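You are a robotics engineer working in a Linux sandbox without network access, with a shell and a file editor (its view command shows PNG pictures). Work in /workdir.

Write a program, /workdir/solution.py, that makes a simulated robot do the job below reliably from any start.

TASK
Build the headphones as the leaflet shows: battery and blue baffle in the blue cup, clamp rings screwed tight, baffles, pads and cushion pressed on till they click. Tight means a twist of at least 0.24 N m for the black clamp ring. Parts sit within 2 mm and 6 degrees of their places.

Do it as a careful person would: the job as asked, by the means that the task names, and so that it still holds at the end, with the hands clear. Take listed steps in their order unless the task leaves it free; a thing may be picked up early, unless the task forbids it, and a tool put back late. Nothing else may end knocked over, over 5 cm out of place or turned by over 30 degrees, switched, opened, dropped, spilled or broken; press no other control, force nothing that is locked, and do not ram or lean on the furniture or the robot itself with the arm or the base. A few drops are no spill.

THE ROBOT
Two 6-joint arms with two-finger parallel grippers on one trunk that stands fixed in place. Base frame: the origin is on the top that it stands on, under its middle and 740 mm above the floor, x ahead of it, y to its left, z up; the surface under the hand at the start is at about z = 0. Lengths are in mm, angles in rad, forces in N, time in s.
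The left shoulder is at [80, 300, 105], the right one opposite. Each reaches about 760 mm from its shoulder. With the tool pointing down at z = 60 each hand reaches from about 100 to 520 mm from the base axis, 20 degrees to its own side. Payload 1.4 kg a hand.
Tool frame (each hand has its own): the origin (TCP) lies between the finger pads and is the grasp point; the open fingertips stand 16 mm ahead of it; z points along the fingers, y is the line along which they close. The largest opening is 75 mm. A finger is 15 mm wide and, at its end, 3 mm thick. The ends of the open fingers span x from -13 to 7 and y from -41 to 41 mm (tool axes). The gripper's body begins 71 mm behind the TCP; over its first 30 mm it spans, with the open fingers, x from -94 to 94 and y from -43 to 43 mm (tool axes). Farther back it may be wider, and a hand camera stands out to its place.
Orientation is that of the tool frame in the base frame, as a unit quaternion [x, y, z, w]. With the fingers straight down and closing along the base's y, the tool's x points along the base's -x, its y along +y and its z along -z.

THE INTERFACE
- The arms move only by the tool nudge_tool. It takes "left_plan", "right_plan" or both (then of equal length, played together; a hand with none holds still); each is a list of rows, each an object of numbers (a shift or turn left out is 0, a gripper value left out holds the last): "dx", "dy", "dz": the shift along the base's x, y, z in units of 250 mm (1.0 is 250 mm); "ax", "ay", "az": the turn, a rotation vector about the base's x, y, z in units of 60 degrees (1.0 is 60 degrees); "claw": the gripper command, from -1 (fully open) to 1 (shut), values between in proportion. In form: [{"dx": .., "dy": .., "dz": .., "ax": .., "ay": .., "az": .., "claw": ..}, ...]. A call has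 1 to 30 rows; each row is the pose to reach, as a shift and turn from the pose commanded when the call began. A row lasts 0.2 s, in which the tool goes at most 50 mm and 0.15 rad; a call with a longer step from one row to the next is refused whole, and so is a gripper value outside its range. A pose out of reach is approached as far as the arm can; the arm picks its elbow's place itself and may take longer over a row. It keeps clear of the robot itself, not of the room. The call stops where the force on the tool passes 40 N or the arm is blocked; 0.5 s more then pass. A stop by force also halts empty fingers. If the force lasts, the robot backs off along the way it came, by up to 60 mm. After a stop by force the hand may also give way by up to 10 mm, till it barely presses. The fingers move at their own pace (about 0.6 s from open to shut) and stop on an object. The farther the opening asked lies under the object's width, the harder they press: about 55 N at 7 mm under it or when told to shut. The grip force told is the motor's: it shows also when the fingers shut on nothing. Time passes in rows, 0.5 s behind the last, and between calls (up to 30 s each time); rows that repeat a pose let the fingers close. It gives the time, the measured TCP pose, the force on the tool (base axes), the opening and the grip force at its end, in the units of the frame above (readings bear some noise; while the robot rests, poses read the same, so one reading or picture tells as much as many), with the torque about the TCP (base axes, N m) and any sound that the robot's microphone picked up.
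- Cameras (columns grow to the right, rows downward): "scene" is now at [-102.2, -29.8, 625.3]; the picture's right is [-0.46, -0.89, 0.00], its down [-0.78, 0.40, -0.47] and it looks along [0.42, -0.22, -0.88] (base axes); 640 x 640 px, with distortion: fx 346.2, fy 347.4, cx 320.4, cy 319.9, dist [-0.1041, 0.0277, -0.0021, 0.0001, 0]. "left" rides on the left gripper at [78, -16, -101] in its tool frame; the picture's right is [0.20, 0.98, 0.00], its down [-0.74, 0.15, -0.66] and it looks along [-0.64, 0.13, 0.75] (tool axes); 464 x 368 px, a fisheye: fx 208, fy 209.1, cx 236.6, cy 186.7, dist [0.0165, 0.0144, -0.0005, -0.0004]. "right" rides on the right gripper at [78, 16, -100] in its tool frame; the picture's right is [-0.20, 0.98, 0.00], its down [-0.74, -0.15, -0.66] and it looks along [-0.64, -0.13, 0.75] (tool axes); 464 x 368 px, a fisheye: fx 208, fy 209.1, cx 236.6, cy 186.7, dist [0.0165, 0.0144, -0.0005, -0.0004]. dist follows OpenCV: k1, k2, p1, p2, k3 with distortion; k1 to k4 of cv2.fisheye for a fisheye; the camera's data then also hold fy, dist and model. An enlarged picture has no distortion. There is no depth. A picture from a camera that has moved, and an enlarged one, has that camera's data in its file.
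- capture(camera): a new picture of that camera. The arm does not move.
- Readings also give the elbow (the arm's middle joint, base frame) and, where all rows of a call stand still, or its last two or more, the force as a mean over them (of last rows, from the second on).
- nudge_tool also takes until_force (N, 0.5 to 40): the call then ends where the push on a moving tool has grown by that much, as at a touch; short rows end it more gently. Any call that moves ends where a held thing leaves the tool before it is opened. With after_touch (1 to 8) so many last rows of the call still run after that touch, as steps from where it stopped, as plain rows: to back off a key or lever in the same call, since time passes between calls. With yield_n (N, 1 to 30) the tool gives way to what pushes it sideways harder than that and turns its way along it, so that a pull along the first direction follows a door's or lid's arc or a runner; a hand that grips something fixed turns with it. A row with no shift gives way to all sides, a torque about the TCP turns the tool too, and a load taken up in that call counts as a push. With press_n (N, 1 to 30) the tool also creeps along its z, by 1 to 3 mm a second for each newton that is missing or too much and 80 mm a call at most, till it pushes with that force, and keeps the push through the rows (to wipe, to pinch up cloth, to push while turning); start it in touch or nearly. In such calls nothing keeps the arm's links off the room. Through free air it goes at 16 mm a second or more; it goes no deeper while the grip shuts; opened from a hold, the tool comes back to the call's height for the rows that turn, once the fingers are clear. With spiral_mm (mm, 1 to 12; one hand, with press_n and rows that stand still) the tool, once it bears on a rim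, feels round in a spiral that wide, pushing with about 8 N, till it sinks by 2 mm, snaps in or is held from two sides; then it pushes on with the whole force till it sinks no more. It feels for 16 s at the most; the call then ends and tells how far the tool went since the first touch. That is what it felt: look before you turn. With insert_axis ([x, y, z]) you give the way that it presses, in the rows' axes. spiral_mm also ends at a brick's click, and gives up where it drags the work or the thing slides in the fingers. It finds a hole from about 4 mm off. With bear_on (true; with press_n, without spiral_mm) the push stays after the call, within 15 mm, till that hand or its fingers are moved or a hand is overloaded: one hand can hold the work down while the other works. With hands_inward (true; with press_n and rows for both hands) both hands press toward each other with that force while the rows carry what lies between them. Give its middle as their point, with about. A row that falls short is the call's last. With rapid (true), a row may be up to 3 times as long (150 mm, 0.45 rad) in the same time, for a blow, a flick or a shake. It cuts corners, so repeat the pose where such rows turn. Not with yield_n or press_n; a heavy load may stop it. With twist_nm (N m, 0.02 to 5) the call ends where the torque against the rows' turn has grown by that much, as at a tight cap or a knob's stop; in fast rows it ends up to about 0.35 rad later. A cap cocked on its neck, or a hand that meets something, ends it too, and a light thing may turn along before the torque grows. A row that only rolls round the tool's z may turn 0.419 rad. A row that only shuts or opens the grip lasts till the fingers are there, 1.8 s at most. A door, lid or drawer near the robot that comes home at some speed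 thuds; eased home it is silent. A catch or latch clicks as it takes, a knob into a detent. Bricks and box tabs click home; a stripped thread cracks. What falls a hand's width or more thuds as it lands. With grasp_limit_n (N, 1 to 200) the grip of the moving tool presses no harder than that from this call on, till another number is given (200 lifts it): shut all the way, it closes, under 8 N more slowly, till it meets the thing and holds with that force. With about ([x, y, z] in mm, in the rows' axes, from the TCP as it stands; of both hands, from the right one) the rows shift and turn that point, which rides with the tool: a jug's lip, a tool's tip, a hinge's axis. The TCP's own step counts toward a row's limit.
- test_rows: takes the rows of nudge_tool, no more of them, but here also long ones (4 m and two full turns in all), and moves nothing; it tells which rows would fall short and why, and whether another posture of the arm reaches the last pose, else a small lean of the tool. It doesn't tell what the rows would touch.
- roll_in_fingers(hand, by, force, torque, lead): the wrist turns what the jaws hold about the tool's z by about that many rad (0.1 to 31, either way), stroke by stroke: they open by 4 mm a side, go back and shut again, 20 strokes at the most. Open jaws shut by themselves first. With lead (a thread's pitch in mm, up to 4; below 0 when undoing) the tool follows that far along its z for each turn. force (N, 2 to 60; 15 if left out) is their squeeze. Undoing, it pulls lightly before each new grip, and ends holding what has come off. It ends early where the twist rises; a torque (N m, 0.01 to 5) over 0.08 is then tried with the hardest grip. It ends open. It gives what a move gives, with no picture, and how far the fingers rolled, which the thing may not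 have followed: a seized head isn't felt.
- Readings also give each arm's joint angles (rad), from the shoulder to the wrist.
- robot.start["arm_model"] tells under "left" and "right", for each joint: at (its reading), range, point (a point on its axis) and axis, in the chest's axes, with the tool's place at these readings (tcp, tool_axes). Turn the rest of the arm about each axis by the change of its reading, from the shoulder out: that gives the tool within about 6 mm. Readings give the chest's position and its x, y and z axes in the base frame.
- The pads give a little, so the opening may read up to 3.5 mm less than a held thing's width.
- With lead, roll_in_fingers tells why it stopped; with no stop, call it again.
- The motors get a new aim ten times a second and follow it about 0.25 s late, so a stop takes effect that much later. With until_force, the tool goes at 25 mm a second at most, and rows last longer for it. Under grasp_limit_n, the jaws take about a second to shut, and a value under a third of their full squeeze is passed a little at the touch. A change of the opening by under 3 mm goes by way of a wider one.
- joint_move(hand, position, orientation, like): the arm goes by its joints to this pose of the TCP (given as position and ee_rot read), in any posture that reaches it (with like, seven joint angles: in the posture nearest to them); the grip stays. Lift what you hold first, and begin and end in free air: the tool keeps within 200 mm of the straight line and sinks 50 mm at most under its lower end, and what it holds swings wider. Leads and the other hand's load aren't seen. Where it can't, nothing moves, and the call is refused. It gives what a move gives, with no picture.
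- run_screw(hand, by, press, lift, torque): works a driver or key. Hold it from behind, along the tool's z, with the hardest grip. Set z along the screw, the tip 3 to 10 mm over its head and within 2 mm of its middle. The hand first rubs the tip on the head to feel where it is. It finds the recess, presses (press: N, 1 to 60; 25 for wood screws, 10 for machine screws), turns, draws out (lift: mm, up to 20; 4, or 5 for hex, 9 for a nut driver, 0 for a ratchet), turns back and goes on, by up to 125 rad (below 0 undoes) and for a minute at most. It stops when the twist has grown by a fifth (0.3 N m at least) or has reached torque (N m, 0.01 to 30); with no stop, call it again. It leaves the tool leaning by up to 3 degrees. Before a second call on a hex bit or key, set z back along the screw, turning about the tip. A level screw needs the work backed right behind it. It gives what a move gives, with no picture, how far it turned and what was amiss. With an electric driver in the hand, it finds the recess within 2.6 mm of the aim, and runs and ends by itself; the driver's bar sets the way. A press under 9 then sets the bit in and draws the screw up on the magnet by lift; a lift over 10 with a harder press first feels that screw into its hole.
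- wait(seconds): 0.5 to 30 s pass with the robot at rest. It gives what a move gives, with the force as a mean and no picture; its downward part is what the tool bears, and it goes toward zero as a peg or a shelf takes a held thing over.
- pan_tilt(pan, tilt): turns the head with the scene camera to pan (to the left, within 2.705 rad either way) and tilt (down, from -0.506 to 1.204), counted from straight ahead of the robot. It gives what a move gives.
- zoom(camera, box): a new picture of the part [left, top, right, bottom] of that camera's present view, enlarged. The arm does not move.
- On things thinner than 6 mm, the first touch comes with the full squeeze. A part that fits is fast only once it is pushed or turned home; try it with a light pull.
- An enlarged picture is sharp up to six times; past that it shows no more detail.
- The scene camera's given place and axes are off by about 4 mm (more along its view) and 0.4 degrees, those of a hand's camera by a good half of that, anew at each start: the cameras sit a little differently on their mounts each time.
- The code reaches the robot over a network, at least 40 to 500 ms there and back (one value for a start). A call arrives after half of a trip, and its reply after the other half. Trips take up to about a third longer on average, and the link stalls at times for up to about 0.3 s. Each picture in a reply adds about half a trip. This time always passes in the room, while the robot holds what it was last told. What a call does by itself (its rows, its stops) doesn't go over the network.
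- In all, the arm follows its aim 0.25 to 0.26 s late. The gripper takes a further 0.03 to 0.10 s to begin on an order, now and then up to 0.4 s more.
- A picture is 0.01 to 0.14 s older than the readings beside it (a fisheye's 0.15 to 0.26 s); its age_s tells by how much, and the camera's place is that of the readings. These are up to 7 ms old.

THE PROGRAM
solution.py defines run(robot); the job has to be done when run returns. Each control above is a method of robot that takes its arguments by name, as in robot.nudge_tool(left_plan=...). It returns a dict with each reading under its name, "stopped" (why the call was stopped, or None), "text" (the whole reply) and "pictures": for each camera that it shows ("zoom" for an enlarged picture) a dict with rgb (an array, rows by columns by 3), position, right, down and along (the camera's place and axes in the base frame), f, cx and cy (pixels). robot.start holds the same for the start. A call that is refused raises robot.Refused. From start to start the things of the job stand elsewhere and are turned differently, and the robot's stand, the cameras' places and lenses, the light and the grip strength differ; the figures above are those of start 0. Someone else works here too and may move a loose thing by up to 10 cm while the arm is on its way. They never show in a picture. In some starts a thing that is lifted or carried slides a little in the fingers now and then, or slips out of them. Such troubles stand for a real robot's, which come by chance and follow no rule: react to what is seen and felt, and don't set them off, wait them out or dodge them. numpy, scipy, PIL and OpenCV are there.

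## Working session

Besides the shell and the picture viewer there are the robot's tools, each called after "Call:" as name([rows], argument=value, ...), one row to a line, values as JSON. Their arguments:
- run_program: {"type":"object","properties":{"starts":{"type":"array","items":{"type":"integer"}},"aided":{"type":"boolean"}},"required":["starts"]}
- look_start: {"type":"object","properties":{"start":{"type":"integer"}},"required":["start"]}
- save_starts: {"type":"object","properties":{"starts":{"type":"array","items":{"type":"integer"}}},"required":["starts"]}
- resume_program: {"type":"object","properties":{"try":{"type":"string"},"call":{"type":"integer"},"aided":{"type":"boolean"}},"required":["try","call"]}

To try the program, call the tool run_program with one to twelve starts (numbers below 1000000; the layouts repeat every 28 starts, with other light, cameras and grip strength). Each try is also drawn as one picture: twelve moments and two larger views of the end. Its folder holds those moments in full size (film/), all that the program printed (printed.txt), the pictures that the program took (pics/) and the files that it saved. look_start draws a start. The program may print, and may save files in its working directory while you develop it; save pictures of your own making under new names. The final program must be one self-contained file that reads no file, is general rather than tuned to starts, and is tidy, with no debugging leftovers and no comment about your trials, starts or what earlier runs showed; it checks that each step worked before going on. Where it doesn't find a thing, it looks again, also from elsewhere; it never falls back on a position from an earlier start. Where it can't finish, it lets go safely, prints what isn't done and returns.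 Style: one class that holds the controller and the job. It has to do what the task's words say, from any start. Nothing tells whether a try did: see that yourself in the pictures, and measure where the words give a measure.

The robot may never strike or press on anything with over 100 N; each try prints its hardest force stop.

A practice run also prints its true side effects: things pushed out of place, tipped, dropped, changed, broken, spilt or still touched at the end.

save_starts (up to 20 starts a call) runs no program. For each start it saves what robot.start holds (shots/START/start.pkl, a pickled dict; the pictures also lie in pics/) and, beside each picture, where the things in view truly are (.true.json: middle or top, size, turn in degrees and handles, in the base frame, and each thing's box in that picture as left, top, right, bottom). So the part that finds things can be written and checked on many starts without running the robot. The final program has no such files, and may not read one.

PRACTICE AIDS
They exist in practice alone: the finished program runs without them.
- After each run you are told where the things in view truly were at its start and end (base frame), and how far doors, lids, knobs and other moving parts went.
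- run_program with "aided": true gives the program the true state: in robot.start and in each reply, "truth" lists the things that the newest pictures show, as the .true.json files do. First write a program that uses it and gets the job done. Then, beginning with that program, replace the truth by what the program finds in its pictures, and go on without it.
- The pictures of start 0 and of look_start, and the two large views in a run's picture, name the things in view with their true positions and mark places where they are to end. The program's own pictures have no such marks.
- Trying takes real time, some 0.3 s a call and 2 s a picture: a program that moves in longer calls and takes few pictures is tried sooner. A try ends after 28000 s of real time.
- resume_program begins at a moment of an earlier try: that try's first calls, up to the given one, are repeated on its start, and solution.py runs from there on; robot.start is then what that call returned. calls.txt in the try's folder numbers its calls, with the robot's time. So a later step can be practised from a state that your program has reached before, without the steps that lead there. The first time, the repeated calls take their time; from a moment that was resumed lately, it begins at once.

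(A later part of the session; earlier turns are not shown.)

Call:
run_program(starts=[265,270,252,254,255,256,258,259,275,277,278,279])

```text
start 265: the program ran to its end; ended at 1791 s after 1018 calls; force stops 0; side effects: none; picture: runs/051_start265/film.png
truly, at the start (base frame, mm): pouch battery middle [228.0, 215.0, 17.0], turned -86.0 degrees; radio module middle [140.0, 129.0, 5.0], turned -147.0 degrees; felt disc middle [419.0, 453.0, 16.0], turned 153.0 degrees; steel grille middle [308.0, 353.0, 19.0], turned -90.0 degrees; felt disc middle [276.0, -128.0, 16.0], turned 148.0 degrees; gold driver middle [168.0, 32.0, 8.0], turned -15.0 degrees; steel grille middle [308.0, -223.0, 19.0], turned -90.0 degrees; blue baffle middle [318.0, 253.0, 18.0], turned -90.0 degrees; black clamp ring middle [158.0, 208.0, 8.0], turned 53.0 degrees; brown ear pad middle [434.0, 255.0, 27.0], turned -90.0 degrees; red baffle middle [596.0, -258.0, 6.0], turned -63.0 degrees; black clamp ring middle [174.0, -131.0, 15.0], turned 45.0 degrees; brown ear pad middle [434.0, -125.0, 27.0], turned -90.0 degrees; headband cushion middle [441.0, -294.0, 28.0], turned -100.0 degrees; headphone frame middle [358.0, 65.0, 28.0], turned -90.0 degrees; grey work board middle [350.0, 65.0, 16.0], turned -90.0 degrees
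truly, at the end (base frame, mm): gold driver middle [286.0, 130.0, 43.0], turned -125.0 degrees; steel grille middle [287.0, 129.0, 49.0], turned 163.0 degrees; gold driver middle [290.0, -3.0, 43.0], turned -82.0 degrees; steel grille middle [290.0, -3.0, 49.0], turned 177.0 degrees; black clamp ring middle [286.0, 130.0, 47.0], turned -63.0 degrees; brown ear pad middle [286.0, 130.0, 53.0], turned -88.0 degrees; black clamp ring middle [290.0, -2.0, 47.0], turned -75.0 degrees; brown ear pad middle [290.0, -2.0, 53.0], turned -73.0 degrees; headband cushion middle [462.0, 68.0, 28.0], turned -89.0 degrees; headphone frame middle [358.0, 66.0, 28.0], turned -89.0 degrees
battery (blue): seated, 0.1 mm aside and 0 degrees askew
Trying anew, as the module is not where it was.
module (red): seated, 1.0 mm aside and 2 degrees askew
felt (red): seated, 0.4 mm aside and 0 degrees askew
felt (blue): seated, 0.3 mm aside and 0 degrees askew
blue baffle (blue): clicked in
red baffle (red): clicked in
driver (red): seated, 0.4 mm aside and 0 degrees askew
driver (blue): seated, 0.3 mm aside and 0 degrees askew
grille (blue): seated, 0.6 mm aside and 0 degrees askew
grille (red): seated, 0.9 mm aside and 0 degrees askew
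ring (red): seated, 0.1 mm aside and 0 degrees askew
screw (red): tight, meets 0.35 N m
ring (blue): seated, 0.0 mm aside and 0 degrees askew
screw (blue): tight, meets 0.35 N m
pad (blue): clicked in
pad (red): clicked in
Trying anew, as no way for the arm to get there.
Trying anew, as no way for the arm to get there.
cushion (band): clicked in
The headphones are built.

start 270: the program ran to its end; ended at 1542 s after 939 calls; force stops 0; side effects: none; picture: runs/051_start270/film.png
truly, at the start (base frame, mm): pouch battery middle [228.0, -85.0, 17.0], turned -86.0 degrees; radio module middle [116.0, -111.0, 5.0], turned 56.0 degrees; felt disc middle [178.0, -229.0, 12.0], turned -105.0 degrees; gold driver middle [276.0, 149.0, 20.0], turned 146.0 degrees; steel grille middle [308.0, 53.0, 19.0], turned -90.0 degrees; felt disc middle [436.0, -515.0, 16.0], turned 24.0 degrees; gold driver middle [134.0, -491.0, 8.0], turned 161.0 degrees; steel grille middle [308.0, -523.0, 19.0], turned -90.0 degrees; blue baffle middle [138.0, -9.0, 6.0], turned 54.0 degrees; black clamp ring middle [360.0, 147.0, 20.0], turned 139.0 degrees; brown ear pad middle [434.0, -45.0, 27.0], turned -90.0 degrees; red baffle middle [238.0, -634.0, 18.0], turned 163.0 degrees; black clamp ring middle [437.0, -607.0, 20.0], turned 82.0 degrees; brown ear pad middle [427.0, -412.0, 27.0], turned -1.0 degrees; headband cushion middle [499.0, -598.0, 28.0], turned 94.0 degrees; headphone frame middle [358.0, -235.0, 28.0], turned -90.0 degrees
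truly, at the end (base frame, mm): gold driver middle [287.0, -170.0, 43.0], turned 22.0 degrees; steel grille middle [287.0, -170.0, 49.0], turned -87.0 degrees; gold driver middle [287.0, -303.0, 43.0], turned -146.0 degrees; steel grille middle [287.0, -302.0, 49.0], turned -80.0 degrees; blue baffle middle [286.0, -171.0, 40.0], turned 15.0 degrees; black clamp ring middle [286.0, -171.0, 47.0], turned -5.0 degrees; brown ear pad middle [286.0, -171.0, 53.0], turned -39.0 degrees; red baffle middle [287.0, -303.0, 40.0], turned -166.0 degrees; black clamp ring middle [287.0, -303.0, 47.0], turned -141.0 degrees; brown ear pad middle [287.0, -303.0, 53.0], turned 13.0 degrees; headband cushion middle [461.0, -236.0, 28.0], turned -90.0 degrees; headphone frame middle [357.0, -236.0, 28.0], turned -90.0 degrees; grey work board middle [350.0, -235.0, 16.0], turned -90.0 degrees
battery (blue): seated, 0.2 mm aside and 1 degrees askew
module (red): seated, 0.4 mm aside and 2 degrees askew
felt (red): seated, 0.6 mm aside and 0 degrees askew
felt (blue): seated, 0.9 mm aside and 0 degrees askew
blue baffle (blue): clicked in
red baffle (red): clicked in
driver (red): seated, 0.5 mm aside and 0 degrees askew
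driver (blue): seated, 0.4 mm aside and 0 degrees askew
Trying anew, as the grille does not go into its place.
grille (blue): seated, 0.7 mm aside and 0 degrees askew
grille (red): seated, 0.7 mm aside and 0 degrees askew
ring (red): seated, 0.1 mm aside and 0 degrees askew
screw (red): tight, meets 0.35 N m
ring (blue): seated, 0.0 mm aside and 0 degrees askew
screw (blue): tight, meets 0.35 N m
Trying anew, as the right arm stopped short: stopped in row 6 (right hand): the held thing left the tool; the commanded pose is now the measured one.
pad (blue): clicked in
pad (red): clicked in
cushion (band): clicked in
The headphones are built.

start 252: the program ran to its end; ended at 1563 s after 857 calls; force stops 0; side effects: none; picture: runs/051_start252/film.png
truly, at the start (base frame, mm): pouch battery middle [228.0, -85.0, 17.0], turned -86.0 degrees; radio module middle [116.0, -478.0, 5.0], turned -71.0 degrees; felt disc middle [360.0, 124.0, 16.0], turned 75.0 degrees; gold driver middle [178.0, 72.0, 13.0], turned -75.0 degrees; steel grille middle [308.0, 53.0, 19.0], turned -90.0 degrees; felt disc middle [483.0, -510.0, 16.0], turned 173.0 degrees; gold driver middle [179.0, -602.0, 13.0], turned 138.0 degrees; steel grille middle [308.0, -523.0, 19.0], turned -90.0 degrees; blue baffle middle [318.0, -47.0, 18.0], turned -90.0 degrees; black clamp ring middle [442.0, 74.0, 20.0], turned -153.0 degrees; brown ear pad middle [434.0, -45.0, 27.0], turned -90.0 degrees; red baffle middle [186.0, -273.0, 17.0], turned 89.0 degrees; black clamp ring middle [401.0, -574.0, 20.0], turned 81.0 degrees; brown ear pad middle [434.0, -425.0, 27.0], turned -90.0 degrees; headband cushion middle [304.0, -621.0, 28.0], turned -147.0 degrees; headphone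 frame middle [358.0, -235.0, 28.0], turned -90.0 degrees
truly, at the end (base frame, mm): pouch battery middle [287.0, -170.0, 20.0], turned -88.0 degrees; radio module middle [292.0, -302.0, 20.0], turned -88.0 degrees; gold driver middle [286.0, -170.0, 43.0], turned 177.0 degrees; steel grille middle [286.0, -170.0, 49.0], turned -93.0 degrees; gold driver middle [292.0, -302.0, 43.0], turned 59.0 degrees; steel grille middle [293.0, -302.0, 49.0], turned -77.0 degrees; blue baffle middle [287.0, -170.0, 40.0], turned -130.0 degrees; black clamp ring middle [287.0, -170.0, 47.0], turned 74.0 degrees; brown ear pad middle [287.0, -170.0, 53.0], turned -31.0 degrees; red baffle middle [292.0, -302.0, 40.0], turned 107.0 degrees; black clamp ring middle [292.0, -302.0, 47.0], turned 144.0 degrees; brown ear pad middle [292.0, -302.0, 53.0], turned -60.0 degrees; headband cushion middle [463.0, -229.0, 28.0], turned -88.0 degrees; headphone frame middle [359.0, -233.0, 28.0], turned -88.0 degrees; grey work board middle [350.0, -235.0, 16.0], turned -90.0 degrees
battery (blue): seated, 0.4 mm aside and 1 degrees askew
module (red): seated, 0.3 mm aside and 0 degrees askew
felt (red): seated, 0.5 mm aside and 0 degrees askew
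felt (blue): seated, 0.7 mm aside and 0 degrees askew
blue baffle (blue): clicked in
red baffle (red): clicked in
driver (red): seated, 0.2 mm aside and 0 degrees askew
driver (blue): seated, 0.2 mm aside and 0 degrees askew
grille (blue): seated, 0.2 mm aside and 0 degrees askew
grille (red): seated, 0.4 mm aside and 0 degrees askew
ring (red): seated, 0.0 mm aside and 0 degrees askew
screw (red): tight, meets 0.35 N m
ring (blue): seated, 0.1 mm aside and 0 degrees askew
screw (blue): tight, meets 0.35 N m
pad (blue): clicked in
pad (red): clicked in
cushion (band): clicked in
The headphones are built.

start 254: the program ran to its end; ended at 1686 s after 962 calls; force stops 0; side effects: none; picture: runs/051_start254/film.png
truly, at the start (base frame, mm): pouch battery middle [228.0, 215.0, 17.0], turned -86.0 degrees; radio module middle [376.0, -297.0, 17.0], turned 75.0 degrees; felt disc middle [159.0, 228.0, 4.0], turned 141.0 degrees; gold driver middle [321.0, 276.0, 20.0], turned -94.0 degrees; steel grille middle [308.0, 353.0, 19.0], turned -90.0 degrees; felt disc middle [59.0, -142.0, 4.0], turned -51.0 degrees; gold driver middle [454.0, -211.0, 20.0], turned -102.0 degrees; steel grille middle [308.0, -223.0, 19.0], turned -90.0 degrees; blue baffle middle [171.0, 39.0, 14.0], turned -140.0 degrees; black clamp ring middle [429.0, 387.0, 20.0], turned -70.0 degrees; brown ear pad middle [424.0, 269.0, 27.0], turned 31.0 degrees; red baffle middle [234.0, -137.0, 18.0], turned -11.0 degrees; black clamp ring middle [537.0, -204.0, 14.0], turned -144.0 degrees; brown ear pad middle [481.0, -348.0, 23.0], turned -147.0 degrees; headband cushion middle [332.0, -354.0, 20.0], turned -128.0 degrees; headphone frame middle [358.0, 65.0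, 28.0], turned -90.0 degrees
truly, at the end (base frame, mm): gold driver middle [286.0, 130.0, 43.0], turned -133.0 degrees; steel grille middle [286.0, 129.0, 49.0], turned -178.0 degrees; gold driver middle [291.0, -2.0, 43.0], turned -125.0 degrees; steel grille middle [291.0, -2.0, 49.0], turned -144.0 degrees; black clamp ring middle [287.0, 130.0, 47.0], turned 113.0 degrees; brown ear pad middle [287.0, 130.0, 53.0], turned 31.0 degrees; black clamp ring middle [292.0, -2.0, 47.0], turned 140.0 degrees; brown ear pad middle [292.0, -2.0, 53.0], turned 18.0 degrees; headband cushion middle [463.0, 71.0, 28.0], turned -87.0 degrees; headphone frame middle [359.0, 67.0, 28.0], turned -88.0 degrees; grey work board middle [350.0, 65.0, 16.0], turned -90.0 degrees
battery (blue): seated, 0.3 mm aside and 0 degrees askew
module (red): seated, 0.4 mm aside and 0 degrees askew
felt (red): seated, 0.3 mm aside and 0 degrees askew
felt (blue): seated, 0.4 mm aside and 0 degrees askew
blue baffle (blue): clicked in
red baffle (red): clicked in
driver (red): seated, 0.3 mm aside and 0 degrees askew
driver (blue): seated, 0.5 mm aside and 0 degrees askew
grille (blue): seated, 0.3 mm aside and 0 degrees askew
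grille (red): seated, 0.7 mm aside and 0 degrees askew
ring (red): seated, 0.0 mm aside and 0 degrees askew
screw (red): tight, meets 0.35 N m
ring (blue): seated, 0.0 mm aside and 0 degrees askew
screw (blue): tight, meets 0.35 N m
pad (blue): clicked in
pad (red): clicked in
Trying anew, as the cushion has moved.
Trying anew, as the cushion has moved.
Trying anew, as the cushion has moved.
cushion (band): clicked in
The headphones are built.

start 255: the program ran to its end; ended at 1630 s after 807 calls; force stops 0; side effects: none; picture: runs/051_start255/film.png
truly, at the start (base frame, mm): pouch battery middle [228.0, 15.0, 17.0], turned -86.0 degrees; radio module middle [134.0, -433.0, 5.0], turned -144.0 degrees; felt disc middle [130.0, 10.0, 4.0], turned -33.0 degrees; gold driver middle [267.0, 260.0, 20.0], turned 119.0 degrees; steel grille middle [308.0, 153.0, 19.0], turned -90.0 degrees; felt disc middle [151.0, -280.0, 4.0], turned -17.0 degrees; gold driver middle [415.0, -437.0, 20.0], turned 141.0 degrees; steel grille middle [308.0, -423.0, 19.0], turned -90.0 degrees; blue baffle middle [318.0, 53.0, 18.0], turned -90.0 degrees; black clamp ring middle [471.0, 190.0, 20.0], turned 77.0 degrees; brown ear pad middle [434.0, 55.0, 27.0], turned -90.0 degrees; red baffle middle [299.0, -329.0, 18.0], turned 162.0 degrees; black clamp ring middle [517.0, -503.0, 17.0], turned 119.0 degrees; brown ear pad middle [434.0, -325.0, 27.0], turned -90.0 degrees; headband cushion middle [382.0, -540.0, 27.0], turned -90.0 degrees; headphone frame middle [358.0, -135.0, 28.0], turned -90.0 degrees
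truly, at the end (base frame, mm): gold driver middle [286.0, -70.0, 43.0], turned 4.0 degrees; steel grille middle [286.0, -70.0, 49.0], turned -132.0 degrees; gold driver middle [288.0, -202.0, 43.0], turned 130.0 degrees; steel grille middle [288.0, -202.0, 49.0], turned -88.0 degrees; blue baffle middle [286.0, -70.0, 40.0], turned 127.0 degrees; black clamp ring middle [286.0, -70.0, 47.0], turned -21.0 degrees; brown ear pad middle [286.0, -70.0, 53.0], turned -118.0 degrees; red baffle middle [288.0, -202.0, 40.0], turned 139.0 degrees; black clamp ring middle [288.0, -202.0, 47.0], turned 82.0 degrees; brown ear pad middle [288.0, -202.0, 53.0], turned -47.0 degrees; headband cushion middle [461.0, -134.0, 28.0], turned -89.0 degrees; headphone frame middle [357.0, -135.0, 28.0], turned -89.0 degrees
battery (blue): seated, 0.2 mm aside and 1 degrees askew
module (red): seated, 0.4 mm aside and 0 degrees askew
felt (red): seated, 0.1 mm aside and 0 degrees askew
felt (blue): seated, 0.2 mm aside and 0 degrees askew
blue baffle (blue): clicked in
red baffle (red): clicked in
driver (red): seated, 0.1 mm aside and 0 degrees askew
driver (blue): seated, 0.3 mm aside and 0 degrees askew
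grille (blue): seated, 1.0 mm aside and 0 degrees askew
grille (red): seated, 0.6 mm aside and 0 degrees askew
ring (red): seated, 0.2 mm aside and 0 degrees askew
screw (red): tight, meets 0.35 N m
ring (blue): seated, 0.1 mm aside and 0 degrees askew
screw (blue): tight, meets 0.35 N m
pad (blue): clicked in
pad (red): clicked in
cushion (band): clicked in
The headphones are built.

start 256: the program ran to its end; ended at 1944 s after 944 calls; force stops 0; side effects: none; picture: runs/051_start256/film.png
truly, at the start (base frame, mm): pouch battery middle [228.0, 215.0, 17.0], turned -86.0 degrees; radio module middle [140.0, -44.0, 5.0], turned -41.0 degrees; felt disc middle [215.0, 294.0, 16.0], turned 149.0 degrees; gold driver middle [361.0, 441.0, 20.0], turned -140.0 degrees; steel grille middle [308.0, 353.0, 19.0], turned -90.0 degrees; felt disc middle [127.0, -162.0, 4.0], turned 55.0 degrees; gold driver middle [422.0, -326.0, 20.0], turned 92.0 degrees; steel grille middle [308.0, -223.0, 19.0], turned -90.0 degrees; blue baffle middle [169.0, 112.0, 13.0], turned 61.0 degrees; black clamp ring middle [297.0, 280.0, 20.0], turned -76.0 degrees; brown ear pad middle [487.0, 382.0, 27.0], turned 172.0 degrees; red baffle middle [318.0, -123.0, 18.0], turned -90.0 degrees; black clamp ring middle [265.0, -320.0, 20.0], turned 73.0 degrees; brown ear pad middle [434.0, -125.0, 27.0], turned -90.0 degrees; headband cushion middle [495.0, -256.0, 28.0], turned -92.0 degrees; headphone frame middle [358.0, 65.0, 28.0], turned -90.0 degrees
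truly, at the end (base frame, mm): gold driver middle [287.0, 130.0, 43.0], turned 120.0 degrees; steel grille middle [287.0, 130.0, 49.0], turned -176.0 degrees; gold driver middle [290.0, -2.0, 43.0], turned 179.0 degrees; steel grille middle [290.0, -2.0, 49.0], turned -171.0 degrees; black clamp ring middle [287.0, 130.0, 47.0], turned -174.0 degrees; brown ear pad middle [287.0, 130.0, 53.0], turned -171.0 degrees; black clamp ring middle [290.0, -2.0, 47.0], turned 15.0 degrees; brown ear pad middle [290.0, -2.0, 53.0], turned -58.0 degrees; headband cushion middle [462.0, 68.0, 28.0], turned -88.0 degrees; headphone frame middle [358.0, 66.0, 28.0], turned -89.0 degrees; grey work board middle [350.0, 65.0, 16.0], turned -90.0 degrees
Trying anew, as the battery has moved.
battery (blue): seated, 0.1 mm aside and 0 degrees askew
Trying anew, as the module is not where it was.
module (red): seated, 0.1 mm aside and 0 degrees askew
felt (red): seated, 0.6 mm aside and 0 degrees askew
felt (blue): seated, 0.5 mm aside and 0 degrees askew
blue baffle (blue): clicked in
red baffle (red): clicked in
driver (red): seated, 0.1 mm aside and 0 degrees askew
driver (blue): seated, 0.3 mm aside and 0 degrees askew
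grille (blue): seated, 0.4 mm aside and 0 degrees askew
grille (red): seated, 0.9 mm aside and 0 degrees askew
ring (red): seated, 0.1 mm aside and 0 degrees askew
screw (red): tight, meets 0.35 N m
ring (blue): seated, 0.0 mm aside and 0 degrees askew
screw (blue): tight, meets 0.35 N m
pad (blue): clicked in
pad (red): clicked in
Trying anew, as the cushion has moved.
cushion (band): clicked in
The headphones are built.

start 258: the program ran to its end; ended at 1428 s after 790 calls; force stops 0; side effects: none; picture: runs/051_start258/film.png
truly, at the start (base frame, mm): pouch battery middle [228.0, 165.0, 17.0], turned -86.0 degrees; radio module middle [176.0, -54.0, 11.0], turned -64.0 degrees; felt disc middle [330.0, 411.0, 16.0], turned 176.0 degrees; gold driver middle [402.0, 412.0, 20.0], turned 145.0 degrees; steel grille middle [308.0, 303.0, 19.0], turned -90.0 degrees; felt disc middle [129.0, -219.0, 4.0], turned -125.0 degrees; gold driver middle [226.0, -375.0, 20.0], turned 118.0 degrees; steel grille middle [308.0, -273.0, 19.0], turned -90.0 degrees; blue baffle middle [318.0, 203.0, 18.0], turned -90.0 degrees; black clamp ring middle [140.0, 164.0, 8.0], turned 132.0 degrees; brown ear pad middle [434.0, 205.0, 27.0], turned -90.0 degrees; red baffle middle [255.0, -165.0, 18.0], turned -109.0 degrees; black clamp ring middle [309.0, -388.0, 19.0], turned -153.0 degrees; brown ear pad middle [434.0, -175.0, 27.0], turned -90.0 degrees; headband cushion middle [459.0, -368.0, 28.0], turned 39.0 degrees; headphone frame middle [358.0, 15.0, 28.0], turned -90.0 degrees
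truly, at the end (base frame, mm): gold driver middle [287.0, 80.0, 43.0], turned 57.0 degrees; steel grille middle [287.0, 80.0, 49.0], turned -168.0 degrees; gold driver middle [288.0, -52.0, 43.0], turned 132.0 degrees; steel grille middle [288.0, -52.0, 49.0], turned -120.0 degrees; blue baffle middle [287.0, 80.0, 40.0], turned -120.0 degrees; black clamp ring middle [287.0, 80.0, 47.0], turned 74.0 degrees; brown ear pad middle [287.0, 80.0, 53.0], turned -133.0 degrees; red baffle middle [289.0, -52.0, 40.0], turned -120.0 degrees; black clamp ring middle [289.0, -52.0, 47.0], turned 50.0 degrees; brown ear pad middle [289.0, -52.0, 53.0], turned -73.0 degrees; headband cushion middle [462.0, 16.0, 28.0], turned -89.0 degrees; headphone frame middle [358.0, 15.0, 28.0], turned -89.0 degrees
battery (blue): seated, 0.6 mm aside and 1 degrees askew
module (red): seated, 0.8 mm aside and 1 degrees askew
felt (red): seated, 0.5 mm aside and 0 degrees askew
felt (blue): seated, 0.6 mm aside and 0 degrees askew
blue baffle (blue): clicked in
red baffle (red): clicked in
driver (red): seated, 0.2 mm aside and 0 degrees askew
driver (blue): seated, 0.2 mm aside and 0 degrees askew
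grille (blue): seated, 0.9 mm aside and 0 degrees askew
grille (red): seated, 0.9 mm aside and 0 degrees askew
ring (red): seated, 0.3 mm aside and 0 degrees askew
screw (red): tight, meets 0.35 N m
ring (blue): seated, 0.1 mm aside and 0 degrees askew
screw (blue): tight, meets 0.35 N m
pad (blue): clicked in
pad (red): clicked in
cushion (band): clicked in
The headphones are built.

start 259: the program ran to its end; ended at 1731 s after 835 calls; force stops 0; side effects: none; picture: runs/051_start259/film.png
truly, at the start (base frame, mm): pouch battery middle [228.0, 115.0, 17.0], turned -86.0 degrees; radio module middle [334.0, -421.0, 17.0], turned -72.0 degrees; felt disc middle [123.0, 166.0, 4.0], turned -49.0 degrees; gold driver middle [249.0, 362.0, 20.0], turned 69.0 degrees; steel grille middle [308.0, 253.0, 19.0], turned -90.0 degrees; felt disc middle [188.0, -417.0, 15.0], turned 141.0 degrees; gold driver middle [554.0, -371.0, 8.0], turned 65.0 degrees; steel grille middle [308.0, -323.0, 19.0], turned -90.0 degrees; blue baffle middle [318.0, 153.0, 18.0], turned -90.0 degrees; black clamp ring middle [182.0, 19.0, 17.0], turned 37.0 degrees; brown ear pad middle [486.0, 266.0, 27.0], turned 174.0 degrees; red baffle middle [318.0, -223.0, 18.0], turned -90.0 degrees; black clamp ring middle [179.0, -202.0, 16.0], turned 146.0 degrees; brown ear pad middle [434.0, -225.0, 27.0], turned -90.0 degrees; headband cushion middle [450.0, -430.0, 28.0], turned 57.0 degrees; headphone frame middle [358.0, -35.0, 28.0], turned -90.0 degrees
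truly, at the end (base frame, mm): gold driver middle [287.0, 30.0, 43.0], turned -101.0 degrees; steel grille middle [286.0, 30.0, 49.0], turned -148.0 degrees; gold driver middle [290.0, -101.0, 43.0], turned 58.0 degrees; steel grille middle [289.0, -101.0, 49.0], turned -91.0 degrees; blue baffle middle [287.0, 30.0, 40.0], turned -140.0 degrees; black clamp ring middle [287.0, 30.0, 47.0], turned -15.0 degrees; brown ear pad middle [287.0, 30.0, 53.0], turned 116.0 degrees; red baffle middle [290.0, -101.0, 40.0], turned -98.0 degrees; black clamp ring middle [290.0, -101.0, 47.0], turned 142.0 degrees; brown ear pad middle [290.0, -101.0, 53.0], turned -72.0 degrees; headband cushion middle [462.0, -32.0, 28.0], turned -88.0 degrees; headphone frame middle [358.0, -34.0, 28.0], turned -89.0 degrees; grey work board middle [350.0, -35.0, 16.0], turned -90.0 degrees
battery (blue): seated, 0.3 mm aside and 0 degrees askew
module (red): seated, 0.2 mm aside and 0 degrees askew
felt (red): seated, 0.5 mm aside and 0 degrees askew
felt (blue): seated, 0.9 mm aside and 0 degrees askew
blue baffle (blue): clicked in
red baffle (red): clicked in
driver (red): seated, 0.1 mm aside and 0 degrees askew
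driver (blue): seated, 0.5 mm aside and 0 degrees askew
grille (blue): seated, 1.0 mm aside and 0 degrees askew
grille (red): seated, 1.0 mm aside and 0 degrees askew
ring (red): seated, 0.3 mm aside and 0 degrees askew
screw (red): tight, meets 0.35 N m
ring (blue): seated, 0.0 mm aside and 0 degrees askew
screw (blue): tight, meets 0.35 N m
Trying anew, as the pad is not where it was.
pad (blue): clicked in
pad (red): clicked in
cushion (band): clicked in
The headphones are built.

start 275: the program ran to its end; ended at 1703 s after 829 calls; force stops 0; side effects: none; picture: runs/051_start275/film.png
truly, at the start (base frame, mm): pouch battery middle [228.0, 115.0, 17.0], turned -86.0 degrees; radio module middle [175.0, -174.0, 11.0], turned -29.0 degrees; felt disc middle [383.0, 324.0, 16.0], turned -176.0 degrees; gold driver middle [162.0, 146.0, 8.0], turned 21.0 degrees; steel grille middle [308.0, 253.0, 19.0], turned -90.0 degrees; felt disc middle [193.0, -380.0, 16.0], turned -56.0 degrees; gold driver middle [202.0, -58.0, 20.0], turned 149.0 degrees; steel grille middle [308.0, -323.0, 19.0], turned -90.0 degrees; blue baffle middle [255.0, 345.0, 18.0], turned 118.0 degrees; black clamp ring middle [162.0, 232.0, 8.0], turned 14.0 degrees; brown ear pad middle [434.0, 155.0, 27.0], turned -90.0 degrees; red baffle middle [318.0, -223.0, 18.0], turned -90.0 degrees; black clamp ring middle [345.0, -407.0, 20.0], turned -9.0 degrees; brown ear pad middle [434.0, -225.0, 27.0], turned -90.0 degrees; headband cushion middle [482.0, -420.0, 28.0], turned 144.0 degrees; headphone frame middle [358.0, -35.0, 28.0], turned -90.0 degrees
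truly, at the end (base frame, mm): gold driver middle [287.0, 29.0, 43.0], turned 62.0 degrees; steel grille middle [287.0, 29.0, 49.0], turned -97.0 degrees; gold driver middle [290.0, -103.0, 43.0], turned -76.0 degrees; steel grille middle [290.0, -103.0, 49.0], turned 149.0 degrees; blue baffle middle [287.0, 30.0, 40.0], turned -35.0 degrees; black clamp ring middle [287.0, 30.0, 47.0], turned -3.0 degrees; brown ear pad middle [287.0, 30.0, 53.0], turned -131.0 degrees; red baffle middle [290.0, -102.0, 40.0], turned 146.0 degrees; black clamp ring middle [290.0, -102.0, 47.0], turned -142.0 degrees; brown ear pad middle [290.0, -102.0, 53.0], turned -73.0 degrees; headband cushion middle [462.0, -32.0, 28.0], turned -89.0 degrees; headphone frame middle [358.0, -35.0, 28.0], turned -89.0 degrees
battery (blue): seated, 0.2 mm aside and 0 degrees askew
module (red): seated, 0.3 mm aside and 0 degrees askew
felt (red): seated, 0.2 mm aside and 0 degrees askew
felt (blue): seated, 0.8 mm aside and 0 degrees askew
blue baffle (blue): clicked in
red baffle (red): clicked in
driver (red): seated, 0.3 mm aside and 0 degrees askew
driver (blue): seated, 0.5 mm aside and 0 degrees askew
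grille (blue): seated, 0.8 mm aside and 0 degrees askew
grille (red): seated, 0.4 mm aside and 0 degrees askew
ring (red): seated, 0.0 mm aside and 0 degrees askew
screw (red): tight, meets 0.35 N m
ring (blue): seated, 0.4 mm aside and 0 degrees askew
screw (blue): tight, meets 0.35 N m
pad (blue): clicked in
pad (red): clicked in
cushion (band): clicked in
The headphones are built.

start 277: the program ran to its end; ended at 1589 s after 860 calls; force stops 0; side effects: none; picture: runs/051_start277/film.png
truly, at the start (base frame, mm): pouch battery middle [228.0, 315.0, 17.0], turned -86.0 degrees; radio module middle [143.0, 38.0, 5.0], turned 129.0 degrees; felt disc middle [100.0, 153.0, 4.0], turned -40.0 degrees; gold driver middle [204.0, 518.0, 20.0], turned 28.0 degrees; steel grille middle [308.0, 453.0, 19.0], turned -90.0 degrees; felt disc middle [378.0, -253.0, 10.0], turned -71.0 degrees; gold driver middle [461.0, -151.0, 20.0], turned -109.0 degrees; steel grille middle [308.0, -123.0, 19.0], turned -90.0 degrees; blue baffle middle [318.0, 353.0, 18.0], turned -90.0 degrees; black clamp ring middle [427.0, 452.0, 20.0], turned 120.0 degrees; brown ear pad middle [434.0, 355.0, 27.0], turned -90.0 degrees; red baffle middle [87.0, -126.0, 6.0], turned 142.0 degrees; black clamp ring middle [249.0, -214.0, 20.0], turned -77.0 degrees; brown ear pad middle [431.0, -9.0, 27.0], turned -91.0 degrees; headband cushion middle [569.0, -123.0, 16.0], turned 11.0 degrees; headphone frame middle [358.0, 165.0, 28.0], turned -90.0 degrees
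truly, at the end (base frame, mm): gold driver middle [287.0, 230.0, 43.0], turned -123.0 degrees; steel grille middle [287.0, 230.0, 49.0], turned 173.0 degrees; gold driver middle [289.0, 99.0, 43.0], turned -152.0 degrees; steel grille middle [289.0, 99.0, 49.0], turned -151.0 degrees; black clamp ring middle [287.0, 230.0, 47.0], turned -139.0 degrees; brown ear pad middle [287.0, 230.0, 53.0], turned -162.0 degrees; black clamp ring middle [290.0, 98.0, 47.0], turned -118.0 degrees; brown ear pad middle [290.0, 98.0, 53.0], turned -60.0 degrees; headband cushion middle [462.0, 168.0, 28.0], turned -89.0 degrees; headphone frame middle [358.0, 166.0, 28.0], turned -89.0 degrees
battery (blue): seated, 0.3 mm aside and 0 degrees askew
module (red): seated, 0.3 mm aside and 0 degrees askew
felt (red): seated, 0.9 mm aside and 0 degrees askew
felt (blue): seated, 0.3 mm aside and 0 degrees askew
blue baffle (blue): clicked in
red baffle (red): clicked in
driver (red): seated, 0.3 mm aside and 0 degrees askew
driver (blue): seated, 0.2 mm aside and 0 degrees askew
grille (blue): seated, 0.7 mm aside and 0 degrees askew
grille (red): seated, 1.1 mm aside and 0 degrees askew
ring (red): seated, 0.1 mm aside and 0 degrees askew
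screw (red): tight, meets 0.35 N m
ring (blue): seated, 0.3 mm aside and 0 degrees askew
screw (blue): tight, meets 0.35 N m
pad (blue): clicked in
pad (red): clicked in
cushion (band): clicked in
The headphones are built.

start 278: the program ran to its end; ended at 1506 s after 822 calls; force stops 0; side effects: none; picture: runs/051_start278/film.png
truly, at the start (base frame, mm): pouch battery middle [228.0, 315.0, 17.0], turned -86.0 degrees; radio module middle [234.0, -56.0, 17.0], turned -123.0 degrees; felt disc middle [284.0, 538.0, 16.0], turned 35.0 degrees; gold driver middle [136.0, 442.0, 8.0], turned 49.0 degrees; steel grille middle [308.0, 453.0, 19.0], turned -90.0 degrees; felt disc middle [61.0, -116.0, 4.0], turned -57.0 degrees; gold driver middle [354.0, -228.0, 20.0], turned -65.0 degrees; steel grille middle [308.0, -123.0, 19.0], turned -90.0 degrees; blue baffle middle [308.0, 333.0, 18.0], turned 90.0 degrees; black clamp ring middle [180.0, 542.0, 16.0], turned -36.0 degrees; brown ear pad middle [435.0, 461.0, 27.0], turned 99.0 degrees; red baffle middle [242.0, -227.0, 18.0], turned -138.0 degrees; black clamp ring middle [165.0, -49.0, 14.0], turned 169.0 degrees; brown ear pad middle [137.0, 47.0, 15.0], turned -7.0 degrees; headband cushion middle [514.0, -245.0, 17.0], turned -128.0 degrees; headphone frame middle [358.0, 165.0, 28.0], turned -90.0 degrees
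truly, at the end (base frame, mm): gold driver middle [286.0, 230.0, 43.0], turned 29.0 degrees; steel grille middle [286.0, 230.0, 49.0], turned -160.0 degrees; gold driver middle [292.0, 98.0, 43.0], turned -117.0 degrees; steel grille middle [292.0, 99.0, 49.0], turned -159.0 degrees; black clamp ring middle [287.0, 230.0, 47.0], turned -147.0 degrees; brown ear pad middle [287.0, 230.0, 53.0], turned 101.0 degrees; black clamp ring middle [292.0, 98.0, 47.0], turned 132.0 degrees; brown ear pad middle [292.0, 98.0, 53.0], turned 27.0 degrees; headband cushion middle [463.0, 171.0, 28.0], turned -87.0 degrees; headphone frame middle [359.0, 167.0, 28.0], turned -88.0 degrees
battery (blue): seated, 0.5 mm aside and 0 degrees askew
module (red): seated, 0.8 mm aside and 2 degrees askew
felt (red): seated, 0.5 mm aside and 0 degrees askew
felt (blue): seated, 0.5 mm aside and 0 degrees askew
blue baffle (blue): clicked in
red baffle (red): clicked in
driver (red): seated, 0.3 mm aside and 0 degrees askew
driver (blue): seated, 0.2 mm aside and 0 degrees askew
grille (blue): seated, 1.0 mm aside and 0 degrees askew
grille (red): seated, 1.1 mm aside and 1 degrees askew
ring (red): seated, 0.1 mm aside and 0 degrees askew
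screw (red): tight, meets 0.35 N m
ring (blue): seated, 0.1 mm aside and 0 degrees askew
screw (blue): tight, meets 0.35 N m
pad (blue): clicked in
pad (red): clicked in
cushion (band): clicked in
The headphones are built.

start 279: the program ran to its end; ended at 1346 s after 800 calls; force stops 0; side effects: none; picture: runs/051_start279/film.png
truly, at the start (base frame, mm): pouch battery middle [228.0, 315.0, 17.0], turned -86.0 degrees; radio module middle [284.0, -49.0, 17.0], turned -52.0 degrees; felt disc middle [299.0, 562.0, 16.0], turned 75.0 degrees; gold driver middle [199.0, 213.0, 20.0], turned -138.0 degrees; steel grille middle [308.0, 453.0, 19.0], turned -90.0 degrees; felt disc middle [425.0, -111.0, 16.0], turned -94.0 degrees; gold driver middle [164.0, -187.0, 8.0], turned 100.0 degrees; steel grille middle [308.0, -123.0, 19.0], turned -90.0 degrees; blue baffle middle [318.0, 353.0, 18.0], turned -90.0 degrees; black clamp ring middle [419.0, 490.0, 20.0], turned -102.0 degrees; brown ear pad middle [434.0, 355.0, 27.0], turned -90.0 degrees; red baffle middle [97.0, 162.0, 6.0], turned 81.0 degrees; black clamp ring middle [159.0, -60.0, 8.0], turned -60.0 degrees; brown ear pad middle [434.0, -25.0, 27.0], turned -90.0 degrees; headband cushion middle [513.0, -244.0, 18.0], turned 35.0 degrees; headphone frame middle [358.0, 165.0, 28.0], turned -90.0 degrees
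truly, at the end (base frame, mm): gold driver middle [287.0, 230.0, 43.0], turned -164.0 degrees; steel grille middle [286.0, 230.0, 49.0], turned -165.0 degrees; steel grille middle [291.0, 98.0, 49.0], turned -117.0 degrees; black clamp ring middle [287.0, 230.0, 47.0], turned 84.0 degrees; brown ear pad middle [287.0, 230.0, 53.0], turned -89.0 degrees; black clamp ring middle [291.0, 98.0, 47.0], turned 158.0 degrees; brown ear pad middle [291.0, 98.0, 53.0], turned -57.0 degrees; headband cushion middle [463.0, 169.0, 28.0], turned -88.0 degrees; headphone frame middle [359.0, 166.0, 28.0], turned -88.0 degrees
battery (blue): seated, 0.5 mm aside and 0 degrees askew
module (red): seated, 0.7 mm aside and 1 degrees askew
felt (red): seated, 0.5 mm aside and 0 degrees askew
felt (blue): seated, 0.5 mm aside and 0 degrees askew
blue baffle (blue): clicked in
red baffle (red): clicked in
driver (red): seated, 0.3 mm aside and 0 degrees askew
driver (blue): seated, 0.4 mm aside and 0 degrees askew
grille (blue): seated, 0.7 mm aside and 0 degrees askew
grille (red): seated, 0.9 mm aside and 0 degrees askew
ring (red): seated, 0.1 mm aside and 0 degrees askew
screw (red): tight, meets 0.35 N m
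ring (blue): seated, 0.0 mm aside and 0 degrees askew
screw (blue): tight, meets 0.35 N m
pad (blue): clicked in
pad (red): clicked in
cushion (band): clicked in
The headphones are built.
```

```bash
cd /workdir; cat old/src_051/*.py | cmp - solution.py && cmp solution.py runs/051_start270/solution.py && echo same; ls runs/051_start270/film; cat dev/pv.py; for n in 270 254; do echo == $n; cat runs/051_start$n/printed.txt | head -30; done
```

```text
same
00_0s.png
01_50s.png
02_96s.png
03_143s.png
04_224s.png
05_354s.png
06_556s.png
07_725s.png
08_900s.png
09_1050s.png
10_1296s.png
11_1542s.png
"""pv RUN FROM TO [cols] [size]: montage of a plain run's pictures"""
import json,glob,os,sys
from PIL import Image, ImageDraw
run,a,b=sys.argv[1],int(sys.argv[2]),int(sys.argv[3]); cols=int(sys.argv[4]) if len(sys.argv)>4 else 6; W=int(sys.argv[5]) if len(sys.argv)>5 else 300
num=lambda f:int(os.path.basename(f).split('_')[0])
fs=sorted((f for f in glob.glob(f'/workdir/runs/{run}/pics/*.png') if a<=num(f)<=b),key=num)
fs=[f for f in fs if json.load(open(f[:-3]+'json'))['position'][2]<500 or os.environ.get('ALL')]
out=Image.new('RGB',(W*cols,W*-(-len(fs)//cols)))
for k,f in enumerate(fs):
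    im=Image.open(f).convert('RGB'); im.thumbnail((W,W)); d=json.load(open(f[:-3]+'json'))
    ImageDraw.Draw(im).text((5,5),os.path.basename(f)[:-4]+str([round(x) for x in d['position']]),fill=(255,0,0))
    out.paste(im,((k%cols)*W,(k//cols)*W))
out.save('/tmp/a.png'); print(len(fs))
== 270
battery (blue): seated, 0.2 mm aside and 1 degrees askew
module (red): seated, 0.4 mm aside and 2 degrees askew
felt (red): seated, 0.6 mm aside and 0 degrees askew
felt (blue): seated, 0.9 mm aside and 0 degrees askew
blue baffle (blue): clicked in
red baffle (red): clicked in
driver (red): seated, 0.5 mm aside and 0 degrees askew
driver (blue): seated, 0.4 mm aside and 0 degrees askew
Trying anew, as the grille does not go into its place.
grille (blue): seated, 0.7 mm aside and 0 degrees askew
grille (red): seated, 0.7 mm aside and 0 degrees askew
ring (red): seated, 0.1 mm aside and 0 degrees askew
screw (red): tight, meets 0.35 N m
ring (blue): seated, 0.0 mm aside and 0 degrees askew
screw (blue): tight, meets 0.35 N m
Trying anew, as the right arm stopped short: stopped in row 6 (right hand): the held thing left the tool; the commanded pose is now the measured one.
pad (blue): clicked in
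pad (red): clicked in
cushion (band): clicked in
The headphones are built.
== 254
battery (blue): seated, 0.3 mm aside and 0 degrees askew
module (red): seated, 0.4 mm aside and 0 degrees askew
felt (red): seated, 0.3 mm aside and 0 degrees askew
felt (blue): seated, 0.4 mm aside and 0 degrees askew
blue baffle (blue): clicked in
red baffle (red): clicked in
driver (red): seated, 0.3 mm aside and 0 degrees askew
driver (blue): seated, 0.5 mm aside and 0 degrees askew
grille (blue): seated, 0.3 mm aside and 0 degrees askew
grille (red): seated, 0.7 mm aside and 0 degrees askew
ring (red): seated, 0.0 mm aside and 0 degrees askew
screw (red): tight, meets 0.35 N m
ring (blue): seated, 0.0 mm aside and 0 degrees askew
screw (blue): tight, meets 0.35 N m
pad (blue): clicked in
pad (red): clicked in
Trying anew, as the cushion has moved.
Trying anew, as the cushion has moved.
Trying anew, as the cushion has moved.
cushion (band): clicked in
The headphones are built.
```

View /workdir/runs/051_start270/film.png

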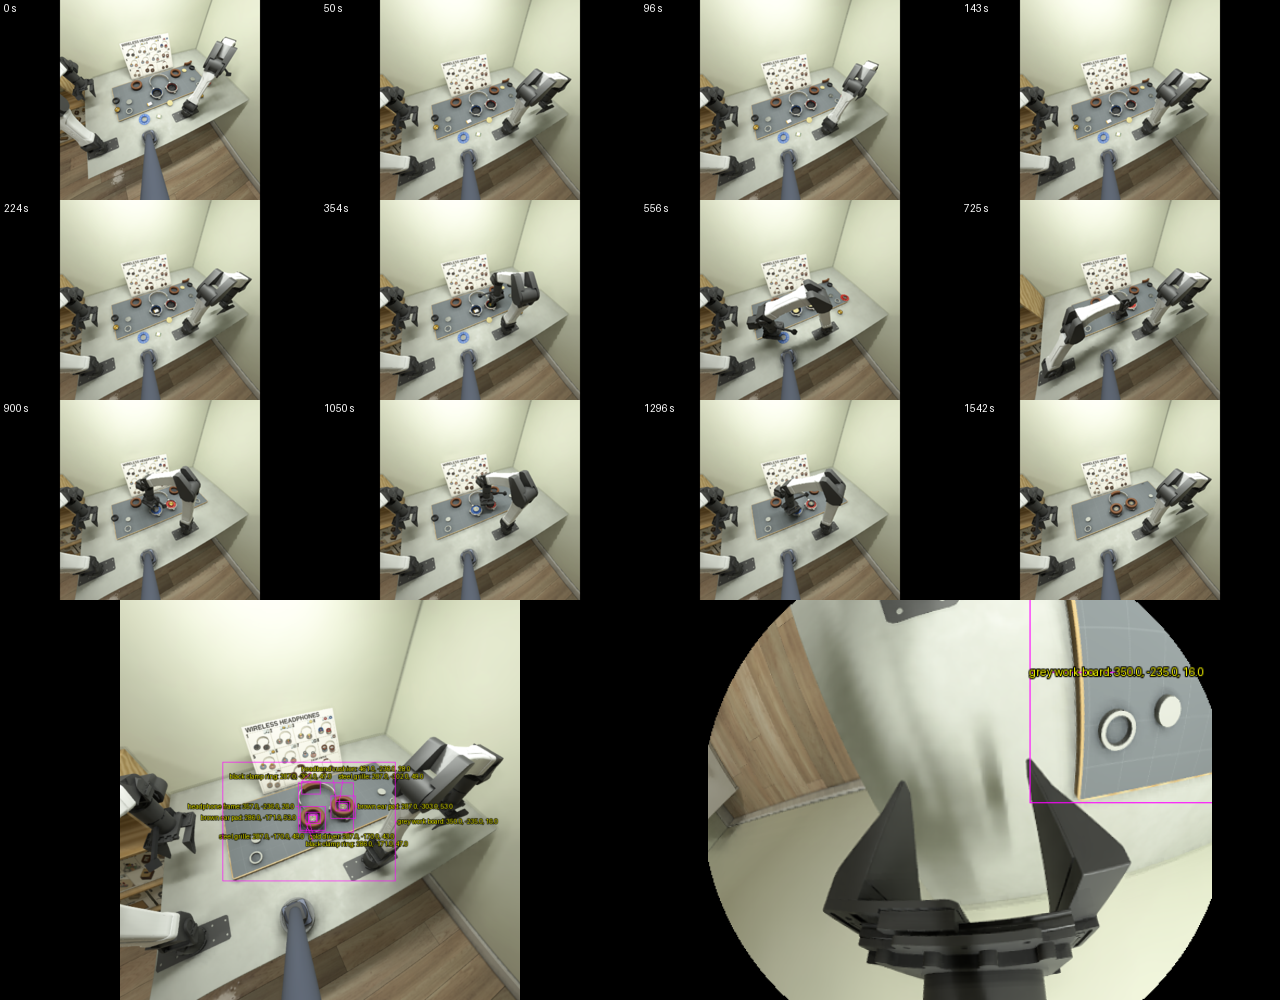

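```bash
cd /workdir && for n in 254 256 270 265; do echo $n $(ls runs/051_start$n/pics/*.png | wc -l) $(ls runs/051_start$n/pics/*.png | sed 's/.*\///' | sort -n | tail -1) $(wc -l < runs/051_start$n/calls.txt); done; tail -3 runs/051_start254/calls.txt; ls runs/051_start254/pics/*.png | sed 's/.*\///;s/.png//' | sort -n | tail -50 | tr '\n' ' '; python3 dev/pv.py 051_start254 790 962 8 200
```

```text
254 210 1008_zoom.png 962
256 216 990_zoom.png 944
270 216 987_zoom.png 939
265 226 1066_zoom.png 1018
960 1679.9 s nudge_tool
961 1680.1 s test_rows
962 1685.5 s nudge_tool
718_zoom 729_zoom 741_zoom 753_left 754_zoom 759_zoom 762_zoom 769_zoom 773_left 774_zoom 777_zoom 791_zoom 794_zoom 801_zoom 805_zoom 817_zoom 820_zoom 827_zoom 831_right 832_zoom 835_zoom 847_zoom 850_zoom 860_zoom 865_zoom 868_zoom 877_zoom 883_zoom 886_zoom 895_zoom 900_zoom 903_zoom 910_zoom 916_zoom 929_zoom 932_zoom 939_zoom 943_zoom 955_zoom 964_zoom 967_zoom 974_zoom 978_zoom 990_zoom 993_zoom 999_zoom 1003_left 1004_zoom 1007_left 1008_zoom 28
```

View /tmp/a.png

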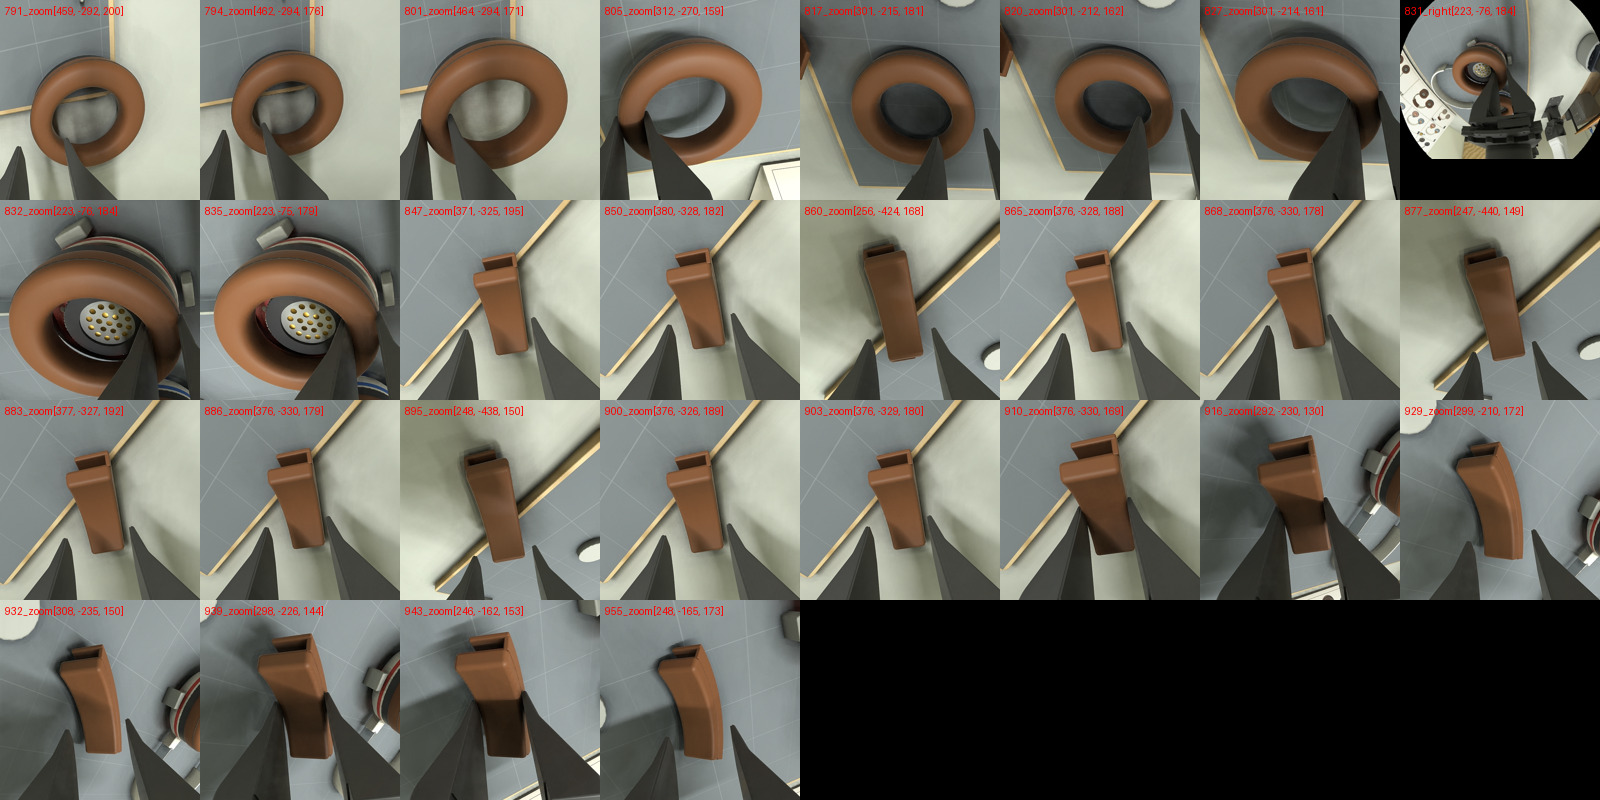

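```bash
cd /workdir && ls runs/051_start270/pics/*.png | sed 's/.*\///;s/.png//' | sort -n | sed -n '115,200p' | tr '\n' ' '; python3 dev/pv.py 051_start270 470 585 8 200
```

```text
452_zoom 455_zoom 459_zoom 465_zoom 471_zoom 478_zoom 481_zoom 488_zoom 493_left 494_zoom 497_zoom 501_zoom 507_zoom 517_zoom 520_zoom 527_zoom 531_right 532_zoom 535_zoom 539_zoom 545_zoom 550_zoom 555_zoom 560_zoom 568_zoom 579_right 580_zoom 585_zoom 588_zoom 594_zoom 598_right 599_zoom 602_zoom 607_zoom 612_zoom 618_zoom 623_zoom 626_zoom 631_zoom 635_right 636_zoom 640_zoom 644_zoom 650_zoom 656_zoom 659_zoom 664_zoom 670_right 671_zoom 674_zoom 678_zoom 684_zoom 689_right 690_zoom 700_zoom 710_zoom 719_zoom 731_zoom 742_zoom 751_zoom 763_right 764_zoom 773_zoom 776_zoom 782_zoom 786_left 787_zoom 790_zoom 794_zoom 800_zoom 809_right 810_zoom 820_zoom 829_zoom 839_zoom 851_zoom 861_zoom 872_zoom 884_right 885_zoom 891_zoom 894_zoom 901_zoom 910_zoom 913_zoom 918_zoom 24
```

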